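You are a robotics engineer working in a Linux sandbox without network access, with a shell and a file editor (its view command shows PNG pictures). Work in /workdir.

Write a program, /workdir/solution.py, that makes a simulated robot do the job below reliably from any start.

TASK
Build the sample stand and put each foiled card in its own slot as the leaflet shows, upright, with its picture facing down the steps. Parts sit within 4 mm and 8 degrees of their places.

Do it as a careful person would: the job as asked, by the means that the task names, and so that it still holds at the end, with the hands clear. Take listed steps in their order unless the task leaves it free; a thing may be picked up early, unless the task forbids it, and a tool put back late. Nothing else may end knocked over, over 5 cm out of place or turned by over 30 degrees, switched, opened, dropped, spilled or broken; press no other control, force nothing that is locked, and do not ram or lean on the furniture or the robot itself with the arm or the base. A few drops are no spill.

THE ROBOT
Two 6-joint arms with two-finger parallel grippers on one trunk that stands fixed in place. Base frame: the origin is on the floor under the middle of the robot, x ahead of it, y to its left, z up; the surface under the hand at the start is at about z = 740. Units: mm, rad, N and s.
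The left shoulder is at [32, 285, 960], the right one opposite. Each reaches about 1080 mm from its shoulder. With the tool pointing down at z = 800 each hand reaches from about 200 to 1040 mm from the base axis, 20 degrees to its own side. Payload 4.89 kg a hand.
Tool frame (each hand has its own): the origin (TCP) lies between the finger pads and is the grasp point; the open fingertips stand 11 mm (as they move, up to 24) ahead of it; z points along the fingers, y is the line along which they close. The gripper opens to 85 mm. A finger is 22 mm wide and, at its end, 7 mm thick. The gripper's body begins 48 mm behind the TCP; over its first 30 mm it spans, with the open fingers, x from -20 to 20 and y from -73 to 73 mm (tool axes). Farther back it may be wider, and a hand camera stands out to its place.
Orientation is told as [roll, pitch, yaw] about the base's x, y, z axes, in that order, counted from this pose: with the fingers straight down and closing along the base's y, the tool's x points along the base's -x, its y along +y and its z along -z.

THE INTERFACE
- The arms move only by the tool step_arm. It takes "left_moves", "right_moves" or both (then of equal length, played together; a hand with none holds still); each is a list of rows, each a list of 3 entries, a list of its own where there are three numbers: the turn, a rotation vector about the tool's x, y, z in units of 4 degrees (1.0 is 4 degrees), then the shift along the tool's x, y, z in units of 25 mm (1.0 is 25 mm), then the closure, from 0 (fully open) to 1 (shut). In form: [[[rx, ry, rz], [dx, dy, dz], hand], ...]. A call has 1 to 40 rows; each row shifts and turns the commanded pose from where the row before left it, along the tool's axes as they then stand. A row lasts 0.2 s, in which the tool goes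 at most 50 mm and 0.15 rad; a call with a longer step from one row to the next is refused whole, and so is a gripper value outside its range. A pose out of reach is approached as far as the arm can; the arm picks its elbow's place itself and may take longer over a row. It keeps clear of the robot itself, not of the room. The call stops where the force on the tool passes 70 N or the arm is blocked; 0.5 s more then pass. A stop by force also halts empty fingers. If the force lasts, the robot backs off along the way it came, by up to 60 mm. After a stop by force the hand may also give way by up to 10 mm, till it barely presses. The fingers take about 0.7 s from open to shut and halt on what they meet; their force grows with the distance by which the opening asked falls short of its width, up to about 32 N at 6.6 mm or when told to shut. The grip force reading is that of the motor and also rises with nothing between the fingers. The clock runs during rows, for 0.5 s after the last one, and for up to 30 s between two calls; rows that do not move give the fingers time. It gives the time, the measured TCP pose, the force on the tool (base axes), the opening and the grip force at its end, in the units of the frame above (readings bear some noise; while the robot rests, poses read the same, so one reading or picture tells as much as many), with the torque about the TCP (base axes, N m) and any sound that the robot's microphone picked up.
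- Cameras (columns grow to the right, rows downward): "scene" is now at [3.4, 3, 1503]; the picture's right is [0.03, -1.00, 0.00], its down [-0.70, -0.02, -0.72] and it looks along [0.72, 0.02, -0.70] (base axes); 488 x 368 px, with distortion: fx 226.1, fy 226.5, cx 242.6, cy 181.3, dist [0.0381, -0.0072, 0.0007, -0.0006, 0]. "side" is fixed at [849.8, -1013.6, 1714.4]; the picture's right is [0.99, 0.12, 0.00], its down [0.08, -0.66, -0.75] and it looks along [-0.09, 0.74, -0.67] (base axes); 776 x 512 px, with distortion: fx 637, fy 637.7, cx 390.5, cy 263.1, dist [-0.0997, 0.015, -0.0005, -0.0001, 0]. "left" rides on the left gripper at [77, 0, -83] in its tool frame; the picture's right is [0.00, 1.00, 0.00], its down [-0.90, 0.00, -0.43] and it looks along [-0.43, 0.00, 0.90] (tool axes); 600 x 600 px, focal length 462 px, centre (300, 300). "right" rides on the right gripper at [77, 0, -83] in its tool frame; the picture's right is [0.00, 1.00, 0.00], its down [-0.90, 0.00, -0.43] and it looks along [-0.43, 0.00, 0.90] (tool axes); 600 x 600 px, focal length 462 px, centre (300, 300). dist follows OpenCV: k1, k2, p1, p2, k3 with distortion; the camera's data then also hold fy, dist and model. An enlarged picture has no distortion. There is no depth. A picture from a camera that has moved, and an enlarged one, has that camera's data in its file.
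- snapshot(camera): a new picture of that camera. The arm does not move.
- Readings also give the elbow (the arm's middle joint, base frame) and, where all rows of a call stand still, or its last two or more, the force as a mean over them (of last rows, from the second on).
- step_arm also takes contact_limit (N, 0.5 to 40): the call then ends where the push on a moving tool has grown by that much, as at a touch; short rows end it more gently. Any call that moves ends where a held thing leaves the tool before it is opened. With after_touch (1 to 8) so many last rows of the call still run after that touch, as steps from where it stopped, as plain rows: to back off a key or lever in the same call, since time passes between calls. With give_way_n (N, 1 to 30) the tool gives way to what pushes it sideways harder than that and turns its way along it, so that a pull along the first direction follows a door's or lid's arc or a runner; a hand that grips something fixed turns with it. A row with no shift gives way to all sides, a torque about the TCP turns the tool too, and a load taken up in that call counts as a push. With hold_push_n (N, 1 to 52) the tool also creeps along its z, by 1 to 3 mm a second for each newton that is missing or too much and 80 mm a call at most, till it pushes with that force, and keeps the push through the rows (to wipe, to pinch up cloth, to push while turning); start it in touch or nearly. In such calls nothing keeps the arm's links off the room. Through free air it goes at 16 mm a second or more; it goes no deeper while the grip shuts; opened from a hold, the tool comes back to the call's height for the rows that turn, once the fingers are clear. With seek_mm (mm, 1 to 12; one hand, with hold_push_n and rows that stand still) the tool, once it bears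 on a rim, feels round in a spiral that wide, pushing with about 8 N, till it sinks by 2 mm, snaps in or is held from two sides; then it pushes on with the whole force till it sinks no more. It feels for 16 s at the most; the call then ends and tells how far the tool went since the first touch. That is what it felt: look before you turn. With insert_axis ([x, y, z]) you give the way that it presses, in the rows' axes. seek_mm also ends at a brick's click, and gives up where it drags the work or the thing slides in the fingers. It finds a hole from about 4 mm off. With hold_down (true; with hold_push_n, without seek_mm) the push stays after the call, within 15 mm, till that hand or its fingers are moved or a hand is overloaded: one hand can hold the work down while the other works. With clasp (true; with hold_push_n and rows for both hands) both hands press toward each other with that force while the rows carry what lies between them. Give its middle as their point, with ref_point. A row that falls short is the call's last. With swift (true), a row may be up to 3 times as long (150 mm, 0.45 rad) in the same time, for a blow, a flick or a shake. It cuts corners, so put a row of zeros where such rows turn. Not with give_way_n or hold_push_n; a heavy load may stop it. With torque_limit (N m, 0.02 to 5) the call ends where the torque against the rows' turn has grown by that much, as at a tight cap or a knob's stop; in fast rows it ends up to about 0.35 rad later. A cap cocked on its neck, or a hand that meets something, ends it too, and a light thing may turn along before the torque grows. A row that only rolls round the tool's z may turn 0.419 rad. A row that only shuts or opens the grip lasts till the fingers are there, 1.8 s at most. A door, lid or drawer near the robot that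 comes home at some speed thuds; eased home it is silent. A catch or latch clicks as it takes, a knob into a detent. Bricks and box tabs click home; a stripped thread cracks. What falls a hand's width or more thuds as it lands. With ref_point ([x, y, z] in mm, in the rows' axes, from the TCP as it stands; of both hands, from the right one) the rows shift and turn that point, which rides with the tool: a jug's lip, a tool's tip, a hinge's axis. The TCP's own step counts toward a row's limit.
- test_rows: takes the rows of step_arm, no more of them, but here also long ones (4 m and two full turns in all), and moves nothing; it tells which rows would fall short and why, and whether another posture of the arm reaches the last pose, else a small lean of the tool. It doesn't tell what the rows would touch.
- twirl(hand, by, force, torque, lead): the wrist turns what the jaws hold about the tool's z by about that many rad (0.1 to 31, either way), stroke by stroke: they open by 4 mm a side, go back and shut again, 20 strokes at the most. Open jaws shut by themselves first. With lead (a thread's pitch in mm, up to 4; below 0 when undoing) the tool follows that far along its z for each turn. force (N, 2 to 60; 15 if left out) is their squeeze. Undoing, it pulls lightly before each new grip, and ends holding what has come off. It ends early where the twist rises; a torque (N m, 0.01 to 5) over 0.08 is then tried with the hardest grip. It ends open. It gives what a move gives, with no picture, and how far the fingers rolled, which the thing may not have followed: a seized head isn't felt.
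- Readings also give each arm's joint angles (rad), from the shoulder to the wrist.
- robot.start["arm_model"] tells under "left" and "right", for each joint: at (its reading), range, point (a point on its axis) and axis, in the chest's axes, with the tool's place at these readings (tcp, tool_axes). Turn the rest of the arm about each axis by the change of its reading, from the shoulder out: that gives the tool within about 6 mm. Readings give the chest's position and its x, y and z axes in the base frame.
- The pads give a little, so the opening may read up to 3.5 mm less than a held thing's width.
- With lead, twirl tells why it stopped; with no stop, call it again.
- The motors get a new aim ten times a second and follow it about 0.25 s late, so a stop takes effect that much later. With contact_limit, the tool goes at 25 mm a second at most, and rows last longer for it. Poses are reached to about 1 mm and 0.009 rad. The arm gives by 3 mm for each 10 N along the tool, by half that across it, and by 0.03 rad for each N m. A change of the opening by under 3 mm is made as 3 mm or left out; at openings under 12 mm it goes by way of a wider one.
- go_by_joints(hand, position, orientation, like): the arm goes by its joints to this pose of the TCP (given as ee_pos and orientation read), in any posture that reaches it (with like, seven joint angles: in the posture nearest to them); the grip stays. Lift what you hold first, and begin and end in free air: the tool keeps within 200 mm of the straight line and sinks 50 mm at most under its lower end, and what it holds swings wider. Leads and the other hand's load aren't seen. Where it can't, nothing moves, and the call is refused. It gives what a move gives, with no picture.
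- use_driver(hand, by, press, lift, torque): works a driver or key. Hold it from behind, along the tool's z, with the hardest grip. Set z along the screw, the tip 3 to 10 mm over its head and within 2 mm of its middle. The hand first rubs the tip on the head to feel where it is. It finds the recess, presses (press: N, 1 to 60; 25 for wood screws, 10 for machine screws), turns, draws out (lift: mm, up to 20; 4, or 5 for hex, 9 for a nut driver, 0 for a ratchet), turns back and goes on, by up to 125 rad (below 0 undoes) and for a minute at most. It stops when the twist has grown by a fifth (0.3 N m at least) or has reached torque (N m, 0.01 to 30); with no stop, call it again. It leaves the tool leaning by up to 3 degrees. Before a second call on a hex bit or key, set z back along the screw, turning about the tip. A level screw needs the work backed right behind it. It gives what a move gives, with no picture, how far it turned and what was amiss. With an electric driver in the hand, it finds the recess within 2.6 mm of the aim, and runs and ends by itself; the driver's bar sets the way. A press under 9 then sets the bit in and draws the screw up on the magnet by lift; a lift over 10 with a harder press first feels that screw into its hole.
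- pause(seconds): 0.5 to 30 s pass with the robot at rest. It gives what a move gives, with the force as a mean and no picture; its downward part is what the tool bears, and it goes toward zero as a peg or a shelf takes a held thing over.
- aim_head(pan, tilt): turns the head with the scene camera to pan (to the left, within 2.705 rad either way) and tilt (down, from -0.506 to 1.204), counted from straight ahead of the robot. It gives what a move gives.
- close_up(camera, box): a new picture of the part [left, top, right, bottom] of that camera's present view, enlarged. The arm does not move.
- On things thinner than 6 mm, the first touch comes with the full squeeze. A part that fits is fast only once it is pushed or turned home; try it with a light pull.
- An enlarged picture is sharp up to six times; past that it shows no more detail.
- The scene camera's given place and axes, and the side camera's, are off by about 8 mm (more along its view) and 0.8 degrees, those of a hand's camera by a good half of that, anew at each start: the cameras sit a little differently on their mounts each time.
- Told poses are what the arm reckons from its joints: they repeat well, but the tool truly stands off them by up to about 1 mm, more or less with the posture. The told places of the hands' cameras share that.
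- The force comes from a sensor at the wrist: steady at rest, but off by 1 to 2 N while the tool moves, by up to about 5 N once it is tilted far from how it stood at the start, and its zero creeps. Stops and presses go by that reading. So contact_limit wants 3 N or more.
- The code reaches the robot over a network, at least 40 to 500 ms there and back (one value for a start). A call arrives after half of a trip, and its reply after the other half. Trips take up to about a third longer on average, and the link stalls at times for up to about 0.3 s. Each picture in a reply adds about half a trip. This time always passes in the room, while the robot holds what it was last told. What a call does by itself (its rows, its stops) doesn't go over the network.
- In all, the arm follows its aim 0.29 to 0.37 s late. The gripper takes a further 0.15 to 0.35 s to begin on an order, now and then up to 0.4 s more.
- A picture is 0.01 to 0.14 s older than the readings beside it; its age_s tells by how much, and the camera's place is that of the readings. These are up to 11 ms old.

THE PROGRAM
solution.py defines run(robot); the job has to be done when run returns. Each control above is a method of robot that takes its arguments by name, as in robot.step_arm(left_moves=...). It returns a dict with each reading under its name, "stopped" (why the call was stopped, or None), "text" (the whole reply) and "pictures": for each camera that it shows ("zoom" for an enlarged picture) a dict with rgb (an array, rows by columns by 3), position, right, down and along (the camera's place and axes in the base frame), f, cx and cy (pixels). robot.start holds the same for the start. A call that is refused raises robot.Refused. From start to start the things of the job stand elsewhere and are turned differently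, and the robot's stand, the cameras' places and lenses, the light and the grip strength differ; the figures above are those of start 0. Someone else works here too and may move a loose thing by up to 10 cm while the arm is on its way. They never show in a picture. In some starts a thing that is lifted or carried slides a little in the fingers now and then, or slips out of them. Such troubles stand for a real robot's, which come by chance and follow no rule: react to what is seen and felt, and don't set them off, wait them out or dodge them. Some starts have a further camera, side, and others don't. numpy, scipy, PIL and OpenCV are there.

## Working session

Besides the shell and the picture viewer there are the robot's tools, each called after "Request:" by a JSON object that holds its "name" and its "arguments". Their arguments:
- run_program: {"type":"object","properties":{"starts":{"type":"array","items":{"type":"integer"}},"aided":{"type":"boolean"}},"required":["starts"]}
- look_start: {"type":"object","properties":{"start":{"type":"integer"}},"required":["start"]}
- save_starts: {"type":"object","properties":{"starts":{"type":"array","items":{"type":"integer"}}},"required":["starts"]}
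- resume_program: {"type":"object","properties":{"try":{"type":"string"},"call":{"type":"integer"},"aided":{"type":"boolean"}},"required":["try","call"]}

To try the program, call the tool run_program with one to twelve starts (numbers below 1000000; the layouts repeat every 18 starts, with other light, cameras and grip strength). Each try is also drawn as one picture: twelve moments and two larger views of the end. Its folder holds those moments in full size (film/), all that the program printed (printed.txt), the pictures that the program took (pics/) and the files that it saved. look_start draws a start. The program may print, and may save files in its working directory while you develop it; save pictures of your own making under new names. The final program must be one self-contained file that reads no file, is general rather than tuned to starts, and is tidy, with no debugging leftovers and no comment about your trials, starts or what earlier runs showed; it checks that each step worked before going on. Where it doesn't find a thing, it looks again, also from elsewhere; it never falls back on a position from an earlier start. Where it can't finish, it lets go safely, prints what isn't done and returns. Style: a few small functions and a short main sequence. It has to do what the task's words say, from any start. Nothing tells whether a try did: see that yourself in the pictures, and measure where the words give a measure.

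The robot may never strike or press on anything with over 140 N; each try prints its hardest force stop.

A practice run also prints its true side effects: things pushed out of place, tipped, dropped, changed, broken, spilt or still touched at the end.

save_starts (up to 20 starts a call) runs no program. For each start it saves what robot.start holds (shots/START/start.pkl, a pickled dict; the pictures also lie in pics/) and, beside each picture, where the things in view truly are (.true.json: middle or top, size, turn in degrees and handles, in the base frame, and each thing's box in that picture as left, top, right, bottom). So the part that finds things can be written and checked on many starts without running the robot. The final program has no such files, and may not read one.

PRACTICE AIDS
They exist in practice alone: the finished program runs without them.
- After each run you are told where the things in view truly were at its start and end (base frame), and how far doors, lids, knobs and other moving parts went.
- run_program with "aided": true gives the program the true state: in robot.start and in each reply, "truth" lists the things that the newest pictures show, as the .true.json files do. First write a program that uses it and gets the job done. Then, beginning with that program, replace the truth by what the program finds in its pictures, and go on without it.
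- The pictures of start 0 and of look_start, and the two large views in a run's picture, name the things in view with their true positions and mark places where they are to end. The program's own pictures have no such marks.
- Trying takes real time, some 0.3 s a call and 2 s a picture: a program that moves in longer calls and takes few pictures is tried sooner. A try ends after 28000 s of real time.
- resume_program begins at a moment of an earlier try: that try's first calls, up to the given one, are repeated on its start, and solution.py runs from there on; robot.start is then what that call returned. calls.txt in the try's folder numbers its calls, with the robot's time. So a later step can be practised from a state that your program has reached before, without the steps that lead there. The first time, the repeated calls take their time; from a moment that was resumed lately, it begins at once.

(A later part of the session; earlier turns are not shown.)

```bash
cd /workdir && sed -n 520,1000p core.py
```

```text
    """How well a card's face agrees with each colour, and with each motif over its underline."""
    x, z = np.meshgrid(np.arange(23, -24, -1), np.arange(71, 12, -1))
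    colours, seen = face(views, card, things, np.stack([x, np.full(x.shape, 1.2), z], -1))
    if not seen.any():
        return Counter()
    foil = norm(colours - median_filter(colours, (21, 21, 1), mode="nearest"), axis=2)
    foil = gaussian_filter(np.minimum(foil, np.percentile(foil[seen], 93)), 1.2)
    radius, rise, line = np.hypot(x, z - 49.5), abs(z - 49.5), (abs(z - 19.5) < 2) & (abs(x) < 21)
    motifs = {"wreath": abs(radius - 14.5) < 3,
              "star": (radius < 6) | ((radius < 17) & (np.minimum(abs(x), rise) < 1.5)),
              "flower": (np.hypot(x, z - 57) < 8) | ((abs(x) < 9) & (abs(z - 35 - abs(x) / 2) < 2.5))}
    paper = np.median(colours[seen], axis=0)
    scores, blue = {name: agreement(foil, mask | line, seen) for name, mask in motifs.items()}, -3 * warmth(paper)
    return {**scores, "blue": blue, "cream": paper[0] - blue / 2, "black": 0.7 - paper[2] - blue / 2}


def marks(views, part, things):
    """How well the views bear out a card's motif, or a rail's slots, on the side where they should be."""
    if part.shape is CARD:
        return likeness(views, part, things)[part.label[1]]
    x, y = np.meshgrid(np.arange(-90, 91, 2), np.arange(-7, 8))
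    colours, seen = face(views, part, things, np.stack([x, y, np.full(x.shape, 18.2)], -1))
    return agreement(-colours.sum(2), abs(y) < 2, seen)


def twins(part):
    """A card or a rail in each of the poses that have the same outline."""
    middle = shift(*part.shape.middle)
    return [Thing(part.shape, part.pose @ middle @ flip @ inv(middle), label=part.label) for flip in FLIPS[part.shape]]


def turn_to_marks(views, part, things):
    """Of the poses with the same outline, gives a card or a rail the one that its marks speak for."""
    part.pose = max(twins(part), key=lambda t: marks(views, t, things) + 0.03 * t.pose[2, 2] - 0.02 * t.pose[0, 2]).pose


def label_cards(views, cards, labels, things):
    """Shares the labels out among the cards so that they agree best with the faces, and with what was known."""
    table = []
    for card in cards:
        scores = [likeness(views, twin, things) for twin in (twins(card) if card.label else [card])]
        table.append([max(score[colour] + score[motif] for score in scores) + 0.1 * (card.label == (colour, motif))
                      for colour, motif in labels])
    for i, j in zip(*linear_sum_assignment(np.reshape(table, (len(cards), len(labels))), maximize=True)):
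        cards[i].label = labels[j]


# ---------------------------------------------------------------- the robot

class Hand:
    """One arm with its gripper and camera."""

    def __init__(self, start, name):
        self.name, self.side = name, 1 if name == "left" else -1
        self.shoulder = np.add(start["arm_model"][name]["point"][0], start["chest position"])
        self.mount = Thing(None, HAND_CAMERA)
        self.home = shift(560, self.side * 430, TABLE_Z + 290) @ DOWN
        self.closure = 0.0
        self.read(start)

    def read(self, reply):
        self.pose = shift(*reply[self.name + "_ee_pos"])
        self.pose[:3, :3] = Rotation.from_euler("xyz", reply[self.name + "_orientation"]).as_matrix() @ DOWN[:3, :3]
        self.opening = max(0.0, reply[self.name + "_gripper_width"])

    def posture(self, pose):
        """The reach that is left at a pose, and the angle of the last joint there."""
        wrist = pose[:3, 3] - 242 * pose[:3, 2] - self.shoulder
        bearing = np.radians(heading(wrist)) + self.side * np.arcsin(127 / max(norm(wrist[:2]), 127))
        axis = np.array([-np.sin(bearing), np.cos(bearing), 0])
        link = np.cross(pose[:3, 2], axis)
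        link /= norm(link)
        spare = 817 - norm(np.cross(wrist - 100 * link, axis))
        return spare, np.degrees(np.arctan2(pose[:3, 1] @ link, -pose[:3, 0] @ link))

    def spare(self, pose):
        """The reach left at a pose, above it and behind it; none near the last joint's stop or the wall on the left."""
        spare, roll = self.posture(pose)
        near = (self.posture(each)[0] for each in (shift(z=LIFT) @ pose, pose @ shift(z=-55)))
        return min(spare, *near) if abs(roll) < 165 and apply(pose, (0, 0, -330))[1] < 530 else 0

    def strain(self, pose):
        """The cost of working at a pose near the end of the arm's reach; endless if the wrist would lie too low."""
        spare = self.spare(pose) if pose[2, 2] < -0.64 else 0
        return max(0, 40 - spare) ** 2 / 30 if spare > 5 else np.inf

    def drawn_in(self, pose, margin=15):
        """The pose, moved toward the shoulder as far as it takes to reach it."""
        inward = self.shoulder[:2] - pose[:2, 3]
        for _ in range(60):
            if self.posture(pose)[0] > margin:
                break
            pose = shift(*5 * inward / norm(inward)) @ pose
        return pose

    def rows(self, poses, stride):
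        """step_arm rows that lead from the present pose through the given ones."""
        rows, now = [], self.pose
        for goal in poses:
            spin, way = spin_of(inv(now) @ goal), goal[:3, 3] - now[:3, 3]
            count = int(max(norm(way) / stride, norm(spin) / 8)) + 1
            for _ in range(count):
                rows.append([(spin / count / 4).tolist(), (way @ now[:3, :3] / count / 25).tolist(), self.closure])
                now = shift(*way / count) @ now @ turn(*spin / count)
        return rows


class Bench:
    """The robot and what it knows of the things on the table."""

    def __init__(self, robot):
        self.robot = robot
        self.left, self.right = self.hands = [Hand(robot.start, name) for name in ("left", "right")]
        self.head = np.eye(4)   # how the head's camera stands off its told pose
        self.board = self.plinth = None
        self.things = []
        self.built = {}   # the parts in the stand, by their place
        self.focus = np.array([800, 0])   # where a part was last handled or found
        self.surveys, self.surveyed = 0, False
        self.slides_left = 10

    def other(self, hand):
        return self.right if hand is self.left else self.left

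    def nearest(self, point):
        """Both hands, first the one on a point's side."""
        return self.hands if point[1] > 0 else self.hands[::-1]

    def loose(self, *shapes):
        return [t for t in self.things if t.shape in shapes and t not in self.built.values()]

    def todo(self):
        return [place for place in PLACES if place not in self.built]

    def step(self, hand, rows, **options):
        """Plays rows and returns why they were stopped, if they were."""
        for first in range(0, len(rows), 40):
            reply = self.robot.step_arm(**{hand.name + "_moves": rows[first:first + 40]}, **options)
            for each in self.hands:
                each.read(reply)
            if reply["stopped"]:
                return reply["stopped"]
        return None

    def move(self, hand, *poses, stride=40):
        stopped = self.step(hand, hand.rows(poses, stride) + [[[0, 0, 0], [0, 0, 0], hand.closure]])
        if stopped:
            raise Trouble(f"the {hand.name} hand was stopped: {stopped}")

    def feel(self, hand, pose, stride):
        """Goes toward a pose in short rows until it touches something; returns the distance left."""
        self.step(hand, hand.rows([pose], stride), contact_limit=TOUCH)
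        return apart(hand.pose, pose)[0]

    def seek(self, hand):
        """Presses the held part lightly on a rim and feels round until it sinks in."""
        self.step(hand, [[[0, 0, 0], [0, 0, 0], hand.closure]] * 3, hold_push_n=8, seek_mm=1.5,
                  insert_axis=(-hand.pose[2, :3]).tolist())

    def grip(self, hand, opening):
        hand.closure = float(np.clip(1 - opening / 85, 0, 1))
        self.step(hand, [[[0, 0, 0], [0, 0, 0], hand.closure]] * 2)

    def look(self, hand):
        return View(self.robot.snapshot(camera=hand.name)["pictures"][hand.name], hand.pose, hand.mount, self.hands)

    def watch(self, point, width):
        """An enlarged picture from the head of a field about this wide round a point."""
        scene = self.robot.start["pictures"]["scene"]
        camera = shift(*scene["position"])
        camera[:3, :3] = Rotation.from_matrix(np.c_[scene["right"], scene["down"], scene["along"]]).as_matrix()
        view = View(scene, camera, Thing(None, self.head), self.hands)
        size = np.array(scene["rgb"].shape[1::-1])
        field = size * np.clip(width / norm(point - camera[:3, 3]) * view.focal / size[0], 1 / 6, 1)
        corner = np.clip(view.project(point) - field / 2, 0, size - field)
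        reply = self.robot.close_up(camera="scene", box=np.rint([*corner, *corner + field]).astype(int).tolist())
        return View(reply["pictures"]["zoom"], camera, view.mount, self.hands)

    def obstacles(self, skip, hands=()):
        placed = [(t.world(), t.shape.boxes) for t in self.things if t not in skip]
        return solids(placed + [(hand.pose, gripper_boxes(hand.opening)) for hand in hands] + [(np.eye(4), TABLE)])


# ---------------------------------------------------------------- moving about

def paths(hand, start, goal):
    """Ways between two poses, lowest first: up, across while turning about the vertical, and down."""
    swing = (heading(goal[:2, 1]) - heading(start[:2, 1]) + 180) % 360 - 180
    tilt = spin_of(inv(start) @ turn(z=-swing) @ goal)
    wanted = hand.posture(start)[1] - hand.posture(goal)[1]
    swing = min((swing - 360, swing, swing + 360), key=lambda s: abs(s - wanted))
    for rise, bow in itertools.product((0, 20, 45, 75, 110), (0, 1, -1)):
        height = max(start[2, 3], goal[2, 3]) + rise
        count = int(max(norm(goal[:2, 3] - start[:2, 3]) / 30, abs(swing) / 7.5, norm(tilt) / 7.5)) + 1
        path = []
        for t in np.linspace(0, 1, count + 1):
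            share = np.clip((t * (1 + abs(bow)) - (bow < 0), t * (1 + abs(bow)) - (bow > 0)), 0, 1)
            pose = turn(z=swing * t) @ start @ turn(*tilt * t)
            pose[:3, 3] = *start[:2, 3] + share * (goal[:2, 3] - start[:2, 3]), height
            path.append(hand.drawn_in(pose, min(12, hand.posture(start)[0] - 1, hand.posture(goal)[0] - 1)))
        yield path + [goal]


def free(path, load, obstacles, margin):
    """Whether boxes that ride with the tool keep off the obstacles all along a path."""
    for a, b in zip(path, path[1:]):
        for t in np.linspace(1, 0, int(norm(b[:3, 3] - a[:3, 3]) / 20) + 1, endpoint=False):
            tool = shift(*(t - 1) * (b[:3, 3] - a[:3, 3])) @ b
            if gap(solids([(tool @ pose, boxes) for pose, boxes in load]), obstacles) < margin:
                return False
    return True


def route(hand, start, goal, load, obstacles, sag=0):
    """The first way that keeps clear, or as clear as its own ends are, with room for the load to sag on the way across."""
    ends = min(gap(solids([(end @ pose, boxes) for pose, boxes in load]), obstacles) for end in (start, goal))
    for path in paths(hand, start, goal):
        across = [shift(z=-sag) @ pose for pose in path[:-1]]
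        if (all(abs(hand.posture(pose)[1]) < 173 for pose in path) and free(across[:1] + across, load, obstacles, 12)
                and all(free(leg, load, obstacles, min(ends - 1, 4)) for leg in ([start, path[0]], path[-2:]))):
            return path
    return None


def travel(bench, hand, goal, opening=None, sag=0):
    """Takes a hand to a pose through free air, setting empty fingers to an opening on the way."""
    held = [t for t in bench.things if t.holder is hand]
    load = gripper(hand.opening, opening or hand.opening) + [(t.pose, t.shape.boxes) for t in held]
    path = route(hand, hand.pose, goal, load, bench.obstacles(held, [bench.other(hand)]), sag)
    if path is None:
        raise Trouble(f"no free way for the {hand.name} hand")
    if opening:
        hand.closure = max(0.0, 1 - opening / 85)
    bench.move(hand, *path)


def park(bench, *hands):
    for hand in hands:
        if apart(hand.pose, hand.home)[0] > 20:
            travel(bench, hand, hand.home)


def visit(bench, hand, base, stations):
    """Views from stations given as (x, y, z, yaw, lean) from a base, with the other hand out of the way."""
    park(bench, bench.other(hand))
    views = []
    for x, y, z, yaw, lean in stations:
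        travel(bench, hand, hand.drawn_in(base @ shift(x, y, z) @ turn(z=yaw) @ turn(y=-lean) @ DOWN, 25), 85)
        views.append(bench.look(hand))
    return views


# ---------------------------------------------------------------- the stand

def supports(bench, place):
    """The things that the part at a place goes into; None for one that is not in the stand yet."""
    shape, index = place[:2]
    if shape is CHEEK:
        return [bench.plinth]
    return [bench.built.get(under) for under in ([(CHEEK, 1), (CHEEK, -1)] if shape is RAIL else [(RAIL, index)])]


def seat(bench, place):
    """The pose of the part at a place, from where its supports were last seen."""
    (shape, index), under = place[:2], [thing.pose for thing in supports(bench, place)]
    if shape is CHEEK:
        return shift(*apply(under[0], (0, index * PEG_SPAN, 18 - GROOVE))) @ turn(z=heading(under[0][:2, 0]))
    if shape is CARD:
        ends = sorted(apply(under[0], [(-1, 0, 18), (1, 0, 18)]), key=lambda end: -end @ bench.plinth.pose[:3, 1])
        along = (1 - place[2]) * SLOT_PITCH
    else:
        ends, along = [apply(pose, (STEPS[index][0], 0, STEPS[index][1])) for pose in under], 0
    return shift(*np.mean(ends, 0)) @ turn(z=heading(ends[0] - ends[1])) @ shift(along, 0, -SLOT * (shape is CARD))


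def seated(bench, place, part):
    """Whether a part sits in its place; a rail may do so either way round."""
    middle = shift(*part.shape.middle)
    error = inv(seat(bench, place) @ middle) @ part.pose @ middle
    angle = min(norm(spin_of(error @ turn(z=yaw))) for yaw in (0, 180 * (part.shape is RAIL)))
    return (abs(error[:3, 3]) < (3.5, 5.5, 3.5)).all() and angle < 7


def wanted(place):
    return LEAFLET[place[1]][place[2]] if place[0] is CARD else None


def describe(place):
    if place[0] is CHEEK:
        return "left cheek" if place[1] > 0 else "right cheek"
    return " ".join([*(wanted(place) or ()), place[0].name, f"of step {place[1] + 1}"])


# ---------------------------------------------------------------- the survey

SURE = 0.73                             # the share of its edges that leaves no doubt about a find
MARKED = 0.08                           # the least by which marks() bears out a part's face
LYING = (8, 8, 0.5, 0.2, 0.2, 5)        # doubts along and about a thing's axes, for fit()
TUMBLED = (6, 6, 6, 8, 8, 8)
STANDING = (1.5, 1.5, 0.5, 0.4, 0.3, 0.5)
SLOTTED = (2, 2, 0.5, 1, 0.5, 1)
HELD = {CHEEK: (0.02, 0.1, 3, 0.2, 0.02, 0.1), RAIL: (3, 0.1, 3, 0.2, 3, 0.1), CARD: (3, 0.1, 3, 0.2, 3, 0.1)}
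HEAD = (0.5, 0.5, 0.5, 0.15, 0.15, 0.05)
LEFT_STATIONS = [(-60, 200, 290, 0, -15), (-130, 310, 260, 0, 0)]   # over the board's half where the wood lies
LENGTHWISE = [shift(x) for x in (0, -13, 13)]   # starting poses for search()
SLID = [shift(x, 0, -z) for z in range(0, 56, 8) for x in (0, -9, 9)[:3 if z < 10 else 1]] + [turn(y=-8), turn(y=8)]


def calibrate(bench, hand):
    """Looks at the plinth from three sides to find how the hand's camera really sits."""
    side = hand.side
    views = visit(bench, hand, bench.plinth.pose, [(-50, side * 120, 220, -side * 90, 0),
                                                   (-130, side * 40, 230, 0, 0), (-50, side * 40, 200, side * 90, -10)])
    plinth, pads = bench.plinth, Thing(OPEN_PADS, np.eye(4), hand)
    board = inv(plinth.pose) @ bench.board.pose
    hand.mount.pose = HAND_CAMERA
    loose = {plinth: (30, 30, 0.01, 0.02, 0.02, 4), hand.mount: (4, 4, 6, 0.6, 0.6, 0.6)}
    search(views, [plinth], loose, around(24), (20, 12, 6, 3))
    search(views, [plinth], loose, around(7), (6, 3, 1.5, 0))
    loose = {plinth: (3, 3, 1, 0.02, 0.02, 1), hand.mount: (2, 2, 2, 0.4, 0.4, 0.4)}
    if min(fit(views, [plinth, pads], loose, [pads], (4, 2, 1, 0)).values()) < 0.65:
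        raise Trouble("the plinth was not recognised")
    bench.board.pose = plinth.pose @ board
    return views


def upright(bench, pose):
    """The pose of a part that stands level on the board at this place."""
    return shift(*pose[:2, 3], bench.board.pose[2, 3] + 12.5) @ turn(z=heading(pose[:2, 0]))


def level(bench, part):
    distance, angle = apart(part.pose, upright(bench, part.pose))
    return distance < 3 and angle < 4


def identify(bench, views, shape, label, pose):
    """The part that fits the views best near a proposed pose, and its share."""
    part, rolls = Thing(shape, pose, label=label), [turn(x=a) for a in (0, 30, 60)]
    part.pivot, things = shift(*shape.middle), bench.things + [part]
    share = search(views, things, {part: TUMBLED}, rolls if shape is RAIL else rolls[:1], (12, 5, 2, 0))
    if share > 0.25:
        if shape is not CHEEK:
            turn_to_marks(views, part, things)
        share = search(views, things, {part: TUMBLED}, LENGTHWISE)
    part.pivot = np.eye(4)
    if level(bench, part):
        part.pose = upright(bench, part.pose)
        share = fit(views, things, {part: LYING})[part]
    return part, min(share, SURE) if shape is CARD and marks(views, part, things) < MARKED else share


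def overlaps(part, others):
    """Whether a part cuts through another of its kind, or is that one found once more."""
    return any(gap(solids([(part.pose, part.shape.boxes)]), solids([(t.pose, t.shape.boxes)])) < -5
               or norm(apply(part.pose, part.shape.middle) - apply(t.pose, t.shape.middle)) < 12 for t in others)


def lacking(bench):
    """The shape and the label of each part that is not known to be anywhere."""
    needed = Counter((place[0], wanted(place)) for place in PLACES)
    return list((needed - Counter((t.shape, t.label) for t in bench.things)).elements())


def find_part(bench, views, shape, label, least):
    """Adds the best find of a part of this kind to the known things, if the views bear out this share of it."""
    best = None
    for pose in proposals(views, bench.things, shape, label[0] if label else "wood")[:6]:
        part, share = identify(bench, views, shape, label, pose)
        if share > least and not overlaps(part, [t for t in bench.things if t.shape is shape]):
            best, least = part, share
        if best and least > SURE:
            break
    if best:
        bench.things.append(best)
        bench.focus = best.pose[:2, 3]


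def find_lacking(bench, views):
    """Finds the parts that are plain to see first, since they help to tell what hides the others."""
    for least in (SURE, SURE, 0.55):
        for shape, label in lacking(bench)[::-1]:
            find_part(bench, views, shape, label, least)


def find_slotted(bench, views, least):
    """Adds the lacking cards that stand in a slot of the rack or of the stand, and tells the loose cards apart."""
    places, known = [place for place in bench.todo() if place[0] is CARD], bench.loose(CARD)
    poses = [bench.board.pose @ shift(x, y, 12) @ turn(z=90) for x, y in RACK_SLOTS]
    poses += [seat(bench, place) for place in places if all(supports(bench, place))]
    cards = [Thing(CARD, pose) for pose in poses if len(known) < len(places)]
    cards = [card for card in cards if not overlaps(card, known)]
    shares = fit(views, bench.things + cards, dict.fromkeys(cards, SLOTTED), reaches=(6, 3, 1.5, 0))
    cards = [card for card in sorted(cards, key=shares.get, reverse=True) if shares[card] > least]
    bench.things += cards[:len(places) - len(known)]
    label_cards(views, bench.loose(CARD), [wanted(place) for place in places], bench.things)


def overview(bench):
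    return bench.watch(np.array([830, 0, TABLE_Z]), 1150)


def rack_views(bench):
    return visit(bench, bench.right, bench.board.pose, [(-20, -265, 220, 0, 0), (-130, -265, 210, 0, 0)])


def survey(bench):
    """Finds the board, the plinth and the parts, and how the cameras sit; a second attempt looks from elsewhere."""
    for hand in bench.hands:
        bench.move(hand, *next(paths(hand, hand.pose, hand.home)))
    whole, bench.things, bench.surveys = overview(bench), [], bench.surveys + 1
    first = [whole] if bench.surveys % 2 else visit(bench, bench.right, shift(z=TABLE_Z), [(620, -50, 500, 0, 0)])
    bench.board, bench.plinth = bench.things = find_board_and_plinth(first[0])
    fit(first, bench.things, dict.fromkeys(bench.things, (20, 20, 0.01, 0.01, 0.01, 4)), reaches=(25, 8, 3))
    left = calibrate(bench, bench.left)
    left += visit(bench, bench.left, bench.board.pose, LEFT_STATIONS)
    right, rack = calibrate(bench, bench.right), rack_views(bench)
    fit(left + right + rack, bench.things, {bench.board: (20, 20, 3, 0.05, 0.05, 3)}, reaches=(30, 8, 3, 0))
    find_slotted(bench, rack, 0.45)
    fit([whole], bench.things, {whole.mount: (8, 8, 8, 1, 1, 1)}, [bench.board, bench.plinth], (60, 15, 5))
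    find_lacking(bench, left + right + [whole])
    fit([whole], bench.things, {whole.mount: (3, 3, 3, 0.3, 0.3, 0.3)}, bench.things)
    bench.head, bench.surveyed = whole.mount.pose, True


def inspect(bench):
    """Looks at the stand from the front and strikes off the topmost parts that do not sit in their places."""
    views = visit(bench, bench.right, bench.plinth.pose, [(-150, -20, 250, 0, 25)])
    park(bench, *bench.hands)
    views.append(bench.watch(apply(bench.plinth.pose, (0, 0, 70)), 380))
    loose = {t: SLOTTED if t.shape is CARD else STANDING for t in (bench.plinth, *bench.built.values())}
    shares = fit(views, bench.things, {**loose, views[-1].mount: HEAD})
    bearing = [thing for place in bench.built for thing in supports(bench, place)]
    bench.built = {place: part for place, part in bench.built.items()
                   if part in bearing or shares[part] > 0.4 and seated(bench, place, part)}
    return views


def look_round(bench, point):
    """Views of a point on the board from several sides."""
    point = bench.board.pose[:2, 3] + np.clip(point - bench.board.pose[:2, 3], (-130, -290), (130, 290))
    stations = [(*apply(turn(z=yaw), (-110, 0, 230)), yaw, 15) for yaw in (-100, 0, 100)] + [(0, 0, 230, 0, -15)]
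    views = visit(bench, bench.nearest(point)[0], shift(*point, TABLE_Z + 12), stations)
    park(bench, *bench.hands)
    return views + [bench.watch(np.r_[point, TABLE_Z + 40], 450)]


def look_again(bench):
    """Checks the stand and the loose parts, and finds anew those that are not where they were."""
    views = inspect(bench)
    if any(place[0] is not CARD for place in bench.todo()):
        views += visit(bench, bench.left, bench.board.pose, LEFT_STATIONS + [(-40, 120, 280, -90, 0)])
    views += rack_views(bench) + look_round(bench, bench.focus) + [overview(bench)]
    shares = fit(views, bench.things, dict.fromkeys(bench.loose(CHEEK, RAIL, CARD), SLOTTED))
    bench.things = [t for t in bench.things if t not in shares or shares[t] > 0.65
                    or t.shape is CARD and shares[t] > 0.45 and marks(views, t, bench.things) > MARKED]
    find_lacking(bench, views)
    find_slotted(bench, views, 0.6)
    for part in bench.loose(RAIL, CARD):
        turn_to_marks(views, part, bench.things)


# ---------------------------------------------------------------- choosing a grip

# For each shape its grips: how awkward it is, a frame whose y is the closing line, the places (x, z) in that frame
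# that the fingertips may reach down to, the best first, and how far the tool may lean.
GRIPS = {CHEEK: [(0, turn(), [(10, 24)], 45), (100, turn(), [(10, 24), (48, 10), (48, 55), (-45, 10)], 180),
                 (100, shift(44) @ turn(z=90), [(-3, 58), (3, 58)], 180),
                 *((100, shift(z=28) @ turn(x=roll), [(-17, -3)], 45) for roll in (90, -90))],
         RAIL: [(abs(roll), shift(z=9) @ turn(x=roll) @ shift(z=-9), [(x, 3) for x in (0, 30, -30, 60, -60, 100, -100)], 45)
                for roll in (0, 90, -90, 180)],
         CARD: [(0, turn(), [(0, z) for z in (19, 28, 38, 50, 58, 63)], 180),
                (20, turn(), [(x, z) for z in (33, 8, 58) for x in (-18, 18)], 180)]}


SCOOP_PITCH = 25   # how steeply the tool points down to scoop up a lying card


def width(shape, hold):
    """How wide a shape is between the pads of a tool at this pose in its frame."""
    x, y, z = apply(inv(hold), shape.points).T
```

```bash
cd /workdir && sed -n 1000,1460p core.py
```

```text
    x, y, z = apply(inv(hold), shape.points).T
    return 2 * abs(y[(abs(x) < 11) & (z < 21)]).max(initial=shape.size.min() / 2)


def opening_for(shape, hold):
    return np.clip(width(shape, hold) + 9, 14, 85)


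@functools.cache
def holds(shape, step=7.5):
    """Tool poses in a shape's frame that hold it by two flat sides, each with how awkward it is, the best first."""
    found = []
    for base, grip, places, most in GRIPS[shape]:
        for (x, z), lean, yaw in itertools.product(places, np.arange(-most, most + 1, step), (0, 180)):
            tips = grip @ shift(x, 0, z + 10 * abs(np.sin(np.radians(lean)))) @ turn(z=yaw) @ turn(y=-lean) @ DOWN
            hold = tips @ shift(z=-fingertip(min(width(shape, tips @ shift(z=-21)), 85)))
            if gap(solids([(hold, gripper_boxes(opening_for(shape, hold)))]), solids([(turn(), shape.boxes)])) > 1.5:
                found.append((base + norm(np.subtract((x, z), places[0])) ** 2 / 150 + max(lean, -2 * lean) / 3, hold))
    return sorted(found, key=lambda each: each[0])


def resting(part):
    """The poses that a part may be gripped as: a rail may be reversed, and rolls square in the closing fingers."""
    if part.shape is not RAIL:
        return [(0, part.pose)]
    return [(2 * abs(roll), shift(z=abs(roll) / 3.3) @ part.pose @ turn(z=yaw) @ shift(z=9) @ turn(x=roll) @ shift(z=-9))
            for yaw in (0, 180) for roll in (0, 10, -10, 20, -20)]


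def liftable(shape, pose, others):
    """Whether nothing lies on a part at this pose."""
    return all(gap(solids([(shift(z=z) @ pose, shape.boxes)]), others) > -2 for z in (14, 25, LIFT))


def room(shape, pose, tool, others):
    """Whether the fingers can open and close round a part at a pose without meeting anything else."""
    hold = inv(pose) @ tool
    return free([tool, tool], gripper(width(shape, hold), opening_for(shape, hold)), others, 1)


def can_set(shape, goal, hand, hold, others):
    return hand.strain(goal @ hold) < np.inf and room(shape, goal, goal @ hold, others)


def picks(bench, part, goal=None):
    """The hand, the hold and the tool's pose for each way to grip a part and take it to a goal, the easiest first."""
    options, poses, others = [], resting(part), bench.obstacles([part])
    for (cost, hold), hand in itertools.product(holds(part.shape), bench.hands):
        at_goal = 0 if goal is None else hand.strain(goal @ hold)
        for extra, pose in poses if at_goal < np.inf else ():
            options.append((cost + extra + max(at_goal, hand.strain(pose @ hold)), hand, hold, pose @ hold))
    for cost, hand, hold, tool in sorted((option for option in options if option[0] < np.inf), key=lambda each: each[0]):
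        load = gripper(width(part.shape, hold)) + [(inv(hold), part.shape.boxes)]
        if room(part.shape, part.pose, tool, others) and (goal is None or (
                can_set(part.shape, goal, hand, hold, others)
                and route(hand, shift(z=LIFT) @ tool, shift(z=LIFT) @ goal @ hold, load, others, SAG[part.shape]))):
            yield cost, hand, hold, tool


def meeting(bench, shape, first, second, slack=0):
    """A pose of a part in front of the stand at which the two hands can have these holds on it at once, if any."""
    if first[0] is second[0] or abs(first[1][:3, 2] @ second[1][:3, 2]) > 0.55 + 0.1 * slack:
        return None
    left, right = (dict([first[:2], second[:2]])[hand] for hand in bench.hands)
    if gap(*(solids([(hold, gripper_boxes(opening_for(shape, hold)))]) for hold in (left, right))) < 3 - 2.5 * slack:
        return None
    between = frame((left + right)[:3, 3] / 2, (right - left)[:3, 2], -(left + right)[:3, 2])
    for yaw in (0, 30, -30):
        pose = shift(bench.plinth.pose[0, 3] - 120, 0, TABLE_Z + 230) @ turn(z=yaw) @ inv(between)
        if min(bench.left.spare(pose @ left), bench.right.spare(pose @ right)) > 30:
            return pose
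    return None


def relay(bench, part, starts, goal):
    """The shortest chain of hands and holds from one of the starts, through hand-overs, to one that suits a goal."""
    shape, others, chains = part.shape, bench.obstacles([part]), [[start] for start in starts]
    ends = [(hand, hold) for _, hold in holds(shape) for hand in bench.hands if can_set(shape, goal, hand, hold, others)]
    for _ in range(3):
        for end, chain in itertools.product(ends, chains):
            if meeting(bench, shape, chain[-1], end) is not None:
                return chain + [end]
        longer = [next((chain + [(hand, hold)] for chain in chains if meeting(bench, shape, chain[-1], (hand, hold)) is not None), None)
                  for _, hold in holds(shape, 15) for hand in bench.hands]
        chains = [chain for chain in longer if chain]
    return None


def free_spots(bench, part):
    """Places on the board with room to set a part down."""
    others = solids([(t.pose, t.shape.boxes) for t in bench.things if t not in (part, bench.board)])
    for margin, y, yaw, x in itertools.product((22, 12), (220, 270, 170, 330, 245, 195, 295), (0, 60, 120), (-20, 30, -80, 80)):
        spot = shift(x, y, 12) @ turn(z=yaw)
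        if ((abs(apply(spot, part.shape.points)[:, :2]) < BOARD.size[:2] / 2).all()
                and gap(solids([(bench.board.pose @ spot, part.shape.boxes)]), others) > margin):
            yield bench.board.pose @ spot


def rim(lean):
    """In a card's frame, a tool at the middle of its top edge, or of the edge this far round, that points into it."""
    return shift(*CARD.middle) @ turn(y=lean) @ shift(z=CARD.size[0 if lean % 180 else 2] / 2) @ DOWN


def scoops(bench, card):
    """The hand, the hold and the tool's pose for each way to get one open finger under an edge of a lying card."""
    others, pads = bench.obstacles([card]), [(np.eye(4), gripper_boxes(85)[[4, 8]])]
    for lean, yaw, hand in itertools.product((0, 90, -90, 180), (0, 180), bench.nearest(card.pose[:, 3])):
        edge = card.pose @ rim(lean) @ turn(z=yaw)
        up, pitch = np.sign(edge[2, 1]), SCOOP_PITCH + np.degrees(np.arcsin(edge[2, 2]))
        tool = edge @ turn(x=up * pitch) @ shift(0, up * 40, -4)
        way = [tool @ shift(z=-APPROACH[CARD] - 20), tool, shift(*8 * tool[:2, 2]) @ tool]
        if (abs(edge[2, 1]) > 0.85 and tool[0, 2] > 0.7 and hand.spare(tool) > 30 and free(way, pads, others, -1)
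                and free([shift(z=12) @ pose for pose in way], gripper(85, 2), others, 1)):
            yield hand, rim(lean) @ turn(z=yaw), tool


def drags(bench, card):
    """The hand, its opening and its way for each means to drag a lying card toward the rack's or the board's front."""
    others, middle = bench.obstacles([card]), apply(card.pose, CARD.middle)
    x, y, z = apply(inv(bench.board.pose), middle)
    front, lanes = (-114, (-265, -300, -230)) if abs(x) < 125 and abs(y + 265) < 80 else (-149, (y, y - 50, y + 50))
    now = shift(*middle) @ turn(z=heading(card.pose[:2, 2]))
    for along, lean, lane, yaw, hand in itertools.product((0, 25, -25), (0, 90, -90, 180), lanes, (90, -90, 0, 180),
                                                          bench.nearest(middle)):
        opening = 48 if yaw % 180 and not along else 30
        press = shift(along, 0, fingertip(opening) + 2) @ turn(z=yaw) @ DOWN
        start, goal = now @ press, bench.board.pose @ shift(front + abs(along), lane, z) @ turn(z=180 + lean) @ press
        load = gripper(opening) + [(inv(start) @ shift(z=2) @ card.pose, CARD.boxes)]
        for path in itertools.islice(paths(hand, start, goal), 3 * (min(map(hand.spare, (start, goal))) > 10)):
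            if abs(lane) < 335 and free(path, load, others, 0):
                yield hand, opening, path


def pokes(bench, card):
    """The hand, its opening and its way for each means to push a tilted card, high up, off what it leans on."""
    others, board = bench.obstacles([card]), bench.board.pose
    downhill = card.pose[:2, 1] * np.sign(card.pose[2, 1]) / norm(card.pose[:2, 1])
    spots = [card.pose @ rim(lean) @ shift(along) for lean in (0, 90, -90, 180) for along in (0, 20, -20)]
    spots = sorted((spot for spot in spots if spot[:2, 2] @ downhill > -0.3), key=lambda spot: -spot[2, 3])
    for spot, length, lean, yaw, z, hand in itertools.product(
            spots, (70, 40), (0, 25, -25), (0, 180, 90, -90), (15, 27, 33), bench.nearest(card.pose[:, 3])):
        opening = 8 if yaw % 180 else 30
        behind = shift(*spot[:2, 3], board[2, 3] + z + abs(lean) / 5) @ turn(z=heading(spot[:2, 2])) @ shift(-18)
        start = behind @ turn(z=yaw) @ turn(y=lean) @ shift(z=fingertip(opening)) @ DOWN
        way = behind[:2, 0] + downhill / 2
        push = shift(*length * way / norm(way))
        load = gripper(opening) + [(inv(start) @ shift(z=5) @ card.pose, CARD.boxes)]
        if (behind[2, 3] < spot[2, 3] + 2 and min(hand.spare(start), hand.spare(push @ start)) > 10
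                and (abs(apply(inv(board) @ push @ card.pose, CARD.middle)[:2]) < BOARD.size[:2] / 2 - 8).all()
                and gap(solids(load[:1]), solids(load[1:])) > 0 and free([start, start, push @ start], load, others, 1.5)):
            yield hand, opening, [start, push @ start]


# ---------------------------------------------------------------- picking and placing

def holding(hand, shape, hold):
    return -1.5 < hand.opening - width(shape, hold) < 3


def grasp(bench, part, hand, hold, tool):
    """Brings the open fingers round a part and shuts them on it."""
    bench.move(hand, tool @ shift(z=-APPROACH[part.shape]), stride=15)
    if bench.feel(hand, tool, 3) > 3.5:
        raise Trouble(f"the fingers met something beside the {part.shape.name}")
    bench.grip(hand, 0)
    if not holding(hand, part.shape, hold):
        raise Trouble(f"the {part.shape.name} is not in the grip")
    error = inv(hand.pose) @ tool
    part.pose = part.grasped = shift(*error[:3, 3] * (1, 0, 1)) @ turn(y=spin_of(error)[1]) @ inv(hold)
    part.holder = hand


def pick(bench, part, hand, hold, tool):
    """Looks at a part from close by, grips it and lifts it."""
    park(bench, bench.other(hand))
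    relative, bench.focus = inv(part.pose) @ tool, part.pose[:2, 3]
    travel(bench, hand, hand.drawn_in(tool @ shift(z=-APPROACH[part.shape] - 30), 5), opening_for(part.shape, relative))
    views = [bench.look(hand)]
    if (search(views, bench.things, {part: LYING}, LENGTHWISE) if level(bench, part) and part.shape is not CARD
            else fit(views, bench.things, {part: SLOTTED}, reaches=(1.5, 0))[part]) < SEEN[part.shape]:
        raise Trouble(f"the {part.shape.name} is not where it was")
    grasp(bench, part, hand, hold, part.pose @ relative)
    part.origin = part.world()
    bench.move(hand, shift(z=LIFT) @ hand.pose, stride=8)


def scoop(bench, card, hand, hold, tool):
    """Slips the lower finger under a lying card's edge, tilts the card up on it, reaches further in and grips."""
    park(bench, bench.other(hand))
    travel(bench, hand, tool @ shift(z=-APPROACH[CARD]), 85)
    bench.feel(hand, tool @ shift(z=-12), 5)
    if bench.feel(hand, tool @ shift(z=4), 0.8) > 8:
        raise Trouble("the finger did not get under the card")
    bench.feel(hand, shift(*4 * tool[:2, 2], 1.5) @ hand.pose, 1)
    bench.move(hand, shift(z=12) @ hand.pose, stride=2)
    bench.grip(hand, 24)
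    bench.feel(hand, hand.pose @ shift(z=30), 2)
    bench.grip(hand, 0)
    if not holding(hand, CARD, hold):
        raise Trouble("the card is not in the grip")
    card.origin, bench.focus = card.pose, card.pose[:2, 3]
    card.pose, card.grasped, card.holder = inv(hold), inv(hold), hand
    bench.move(hand, shift(z=LIFT) @ hand.pose, stride=8)


def slide(bench, card):
    """Slides a card toward where it lies flat and can be scooped up; tells whether there was a way."""
    tilt = np.degrees(np.arccos(abs(card.pose[2, 1])))
    for hand, opening, path in itertools.chain(pokes(bench, card) if tilt > 6 else (), drags(bench, card) if tilt < 45 else ()):
        park(bench, bench.other(hand))
        travel(bench, hand, hand.drawn_in(shift(z=65) @ path[0], 5), opening)
        bench.feel(hand, shift(z=6) @ path[0], 4)
        press = {"hold_push_n": 5} if bench.feel(hand, shift(z=-10) @ path[0], 1) > 1.5 else {}
        way = [shift(z=hand.pose[2, 3] - path[0][2, 3]) @ pose for pose in path]
        bench.step(hand, hand.rows([hand.pose] * 3 + way, 6), contact_limit=12, **press)
        card.pose = hand.pose @ inv(way[0]) @ card.pose
        bench.focus = card.pose[:2, 3]
        bench.move(hand, hand.drawn_in(shift(z=65) @ hand.pose, 5), stride=6)
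        return True
    return False


def glance(bench, hand, part):
    return [bench.look(hand), bench.watch(part.world()[:3, 3], 330)]


def find_in_fingers(bench, part, views):
    """Finds how far a held part has slid or turned since it was gripped; tells whether it is seen there."""
    hand, part.pose = part.holder, part.grasped
    if not holding(hand, part.shape, inv(part.grasped)):
        raise Trouble(f"the {part.shape.name} has left the fingers")
    part.pivot = inv(part.world()) @ frame(apply(hand.pose, (0, 0, 14)), hand.pose[:3, 1], (0, 0, 1))
    for play in (0.1, 6):   # square between the pads, or else a little askew
        doubts = np.multiply(HELD[part.shape], (1, play) * 3)
        if search(views, bench.things, {part: doubts}, SLID, (8, 3, 0)) > SEEN_HELD[part.shape]:
            return True
        part.pose = part.grasped
    return False


def hand_over(bench, part, taker, hold):
    """Passes a held part to the other hand, unless it has slid too far for that hold."""
    giver, back = part.holder, shift(z=-APPROACH[part.shape] - 30)
    pose = meeting(bench, part.shape, (giver, inv(part.pose)), (taker, hold))
    travel(bench, giver, pose @ inv(part.pose))
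    travel(bench, taker, pose @ hold @ back, opening_for(part.shape, hold))
    if not find_in_fingers(bench, part, [bench.look(taker)] + glance(bench, giver, part)):
        raise Trouble(f"the {part.shape.name} is not seen in the fingers")
    if meeting(bench, part.shape, (giver, inv(part.pose)), (taker, hold), slack=1) is not None:
        grasp(bench, part, taker, hold, part.world() @ hold)
        bench.grip(giver, giver.opening + 12)
        bench.move(giver, giver.pose @ back, stride=12)
    park(bench, bench.other(part.holder))


def pass_on(bench, part, goal):
    """Passes a held part from hand to hand until one holds it so that it can be set at a goal."""
    for _ in range(8):
        now = part.holder, inv(part.pose)
        if can_set(part.shape, goal, *now, bench.obstacles([part])):
            return
        chain = relay(bench, part, [now], goal)
        if not chain:
            break
        hand_over(bench, part, *chain[1])
    raise Trouble(f"the {part.shape.name} cannot be turned upright")


def fetch(bench, part, goals):
    """Gets a part into a hand that can set it at one of the goals, and returns that goal; None if there is no way."""
    for goal in goals:
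        for way in picks(bench, part, goal):
            pick(bench, part, *way[1:])
            return goal
    starts = [way[1:] for way in itertools.islice(picks(bench, part), 30)]
    for goal in goals if starts else ():
        chain = relay(bench, part, starts, goal)
        if chain:
            pick(bench, part, *chain[0])
            pass_on(bench, part, goal)
            return goal
    for way in scoops(bench, part) if part.shape is CARD else ():
        scoop(bench, part, *way)
        pass_on(bench, part, goals[0])
        return goals[0]
    return None


def measure(bench, hand, part, place, earlier):
    """Fits the held part and its supports to new views and to the hand's earlier ones; returns the hand's views."""
    views = earlier + glance(bench, hand, part)
    stand = {**dict.fromkeys(supports(bench, place), STANDING), views[-1].mount: HEAD}
    fit(views, bench.things, stand, reaches=(6, 2.5, 1))
    if not earlier and not find_in_fingers(bench, part, views):
        raise Trouble(f"the {part.shape.name} is not seen in the fingers")
    fit(views, bench.things, {part: HELD[part.shape], **stand}, reaches=(0.7, 0) if part.shape is CARD else (2, 0.7, 0))
    views[-2].outdated = part
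    return views[:-1]


def nudged(hand, part, goal):
    """The tool's pose, whole millimetres and half degrees away as the arm moves, that sets the part best over a goal."""
    feet = [(x * min(part.shape.size[0] / 2, PEG_SPAN), 0, 0) for x in (-1, 1)]
    needed = np.rint(2 * spin_of(goal @ inv(part.world()))) / 2
    options = []
    for extra in itertools.product((0, -0.5, 0.5), repeat=3):
        tool = shift(*hand.pose[:3, 3]) @ turn(*needed + extra) @ shift(*-hand.pose[:3, 3]) @ hand.pose
        misses = apply(goal, feet) - apply(tool @ part.pose, feet)
        way = np.rint(misses.mean(0))
        options.append((abs(misses - way)[:, :2].max() + 0.2 * apart(tool @ part.pose, goal)[1], shift(*way) @ tool))
    return min(options, key=lambda option: option[0])[1]


def lower(bench, hand, part, goal):
    """Lowers the held part from just over its place; tells whether it went in rather than landing on the rim."""
    for height in (6, 4, 2):
        bench.feel(hand, nudged(hand, part, shift(z=DEPTH[part.shape] + height) @ goal), 4)

    def sink(height, stride):
        return bench.feel(hand, shift(z=goal[2, 3] + height - part.world()[2, 3]) @ hand.pose, stride)

    if sink(DEPTH[part.shape] - 3, 0.5) < 1.6 and sink(-1, 0.8) < 3.5:
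        return True
    if part.shape is CHEEK:
        bench.seek(hand)
    return part.shape is CHEEK and sink(-1, 0.8) < 3.5


def insert(bench, hand, part, place):
    """Measures and lowers until the held part is in its place, aiming a little to each side in later attempts."""
    def above(height):
        return shift(z=DEPTH[part.shape] + height) @ seat(bench, place) @ inv(part.pose)

    for aside in ((0, 0), (0, 0), (0, 0.6), (0, -0.6), (0.8, 0), (-0.8, 0)):
        back, sag = above(0)[:2, 0], SAG[part.shape]
        travel(bench, hand, hand.drawn_in(shift(*40 * back / norm(back)) @ above(40 + sag / 2), 5), sag=sag)
        views = measure(bench, hand, part, place, [])
        travel(bench, hand, above(22))
        bench.feel(hand, above(8), 4)
        measure(bench, hand, part, place, views)
        if lower(bench, hand, part, seat(bench, place) @ shift(*aside)):
            return
        bench.move(hand, shift(z=25) @ hand.pose, stride=5)
    raise Trouble(f"the {part.shape.name} does not go into its place")


def let_go(bench, hand, part):
    opening = opening_for(part.shape, inv(part.grasped))
    part.pose, part.holder, part.pivot = part.world(), None, np.eye(4)
    bench.grip(hand, opening)
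    bench.move(hand, hand.drawn_in(shift(z=65) @ hand.pose, 5), stride=12)


def set_down(bench, part, spot):
    """Lowers a held part at a spot until it touches, and lets go."""
    hand = part.holder
    travel(bench, hand, shift(z=LIFT + 15) @ spot @ inv(part.pose), sag=SAG[part.shape])
    find_in_fingers(bench, part, glance(bench, hand, part))
    for height in (22, 18, 15):
        bench.feel(hand, nudged(hand, part, shift(z=height) @ spot), 4)
    bench.feel(hand, shift(z=-24) @ hand.pose, 0.8)
    let_go(bench, hand, part)
    part.pose, bench.focus = spot, spot[:2, 3]


def put_away(bench, part):
    """Sets a held part down where it was picked up or, if the hand cannot, as it hangs on a free part of the board."""
    spot = part.origin
    if not can_set(part.shape, spot, part.holder, inv(part.pose), bench.obstacles([part])):
        points = apply(part.world(), part.shape.points)
        place = next(free_spots(bench, part), spot)[:3, 3]
        spot = shift(*place - (*points.mean(0)[:2], points[:, 2].min())) @ part.world()
    set_down(bench, part, spot)


def seat_part(bench, part, place):
    """Puts a held part into its place, lets go and checks that it sits there."""
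    hand = part.holder
    insert(bench, hand, part, place)
    let_go(bench, hand, part)
    views, bench.focus = glance(bench, hand, part), part.pose[:2, 3]
    loose = {**dict.fromkeys([part] + supports(bench, place), STANDING), views[-1].mount: HEAD}
    if fit(views, bench.things, loose, reaches=(2.5, 1, 0))[part] < 0.4 or not seated(bench, place, part):
        raise Trouble(f"the {describe(place)} does not sit right")
    if part.shape is not CHEEK and marks(views, part, bench.things) < MARKED:
        raise Trouble(f"the {describe(place)} does not show the right side")
    bench.built[place] = part


def fill(bench, place):
    """Takes the right part to a place; tells whether there was a way. Wood that lies badly is first set down better."""
    parts, goal = [part for part in bench.loose(place[0]) if part.label == wanted(place)], seat(bench, place)
    for part in sorted(parts, key=lambda each: (level(bench, each), each.pose[0, 3])):
        if seated(bench, place, part):
            bench.built[place] = part
            return True
        if not all(liftable(part.shape, pose, bench.obstacles([part])) for pose in (part.pose, goal)):
            continue
        if part.shape is not CARD and not (level(bench, part) and next(picks(bench, part, goal), [np.inf])[0] < 45):
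            spot = fetch(bench, part, list(itertools.islice(free_spots(bench, part), 8)))
            if spot is not None:
                set_down(bench, part, spot)
        if fetch(bench, part, [goal]) is not None:
            seat_part(bench, part, place)
            return True
    return False


def retreat(bench):
    """Frees both hands and parks them."""
    for part in [t for t in bench.things if t.holder and not holding(t.holder, t.shape, inv(t.grasped))]:
        bench.focus = part.world()[:2, 3]
        part.pose, part.holder, part.pivot = part.origin, None, np.eye(4)
    held = [t for t in bench.things if t.holder]
    for hand in bench.hands:
        if not any(t.holder is hand for t in held) and apart(hand.pose, hand.home)[0] > 20:
            if hand.closure == 1:
                bench.grip(hand, hand.opening + 10)
            bench.move(hand, hand.drawn_in(hand.pose @ shift(z=-70), 5), stride=12)
            park(bench, hand)
    for part in held:
        bench.move(part.holder, part.holder.drawn_in(shift(z=LIFT) @ part.holder.pose, 5), stride=8)
        put_away(bench, part)
    park(bench, *bench.hands)


def build(bench):
    """Fills the places in the leaflet's order, as far as the parts can be had, and checks the finished stand."""
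    (look_again if bench.surveyed else survey)(bench)
    while todo := bench.todo():
        if not any(fill(bench, place) for place in todo if place[0] is todo[0][0]):
            cards = bench.loose(CARD) if todo[0][0] is CARD and bench.slides_left else []
            if not any(slide(bench, card) for card in cards):
                raise Trouble(f"the {describe(todo[0])} is not in sight or out of reach")
            bench.slides_left -= 1
            look_again(bench)
    inspect(bench)
    if bench.todo():
        raise Trouble(f"the {describe(bench.todo()[0])} is not in its place")


def run(robot):
    bench, setbacks = Bench(robot), []
    while setbacks.count(len(bench.built)) < 4 and len(setbacks) < 15:
        try:
            if setbacks:
                retreat(bench)
            build(bench)
            print("The stand is built and all nine cards are in their slots.")
            return
        except (Trouble, robot.Refused) as trouble:
            print(f"Setback: {trouble}.")
            setbacks.append(len(bench.built))
    try:
        retreat(bench)
    except (Trouble, robot.Refused) as trouble:
        print(f"The hands are not clear: {trouble}.")
    print("Not done:", ", ".join(describe(place) for place in bench.todo()))
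```

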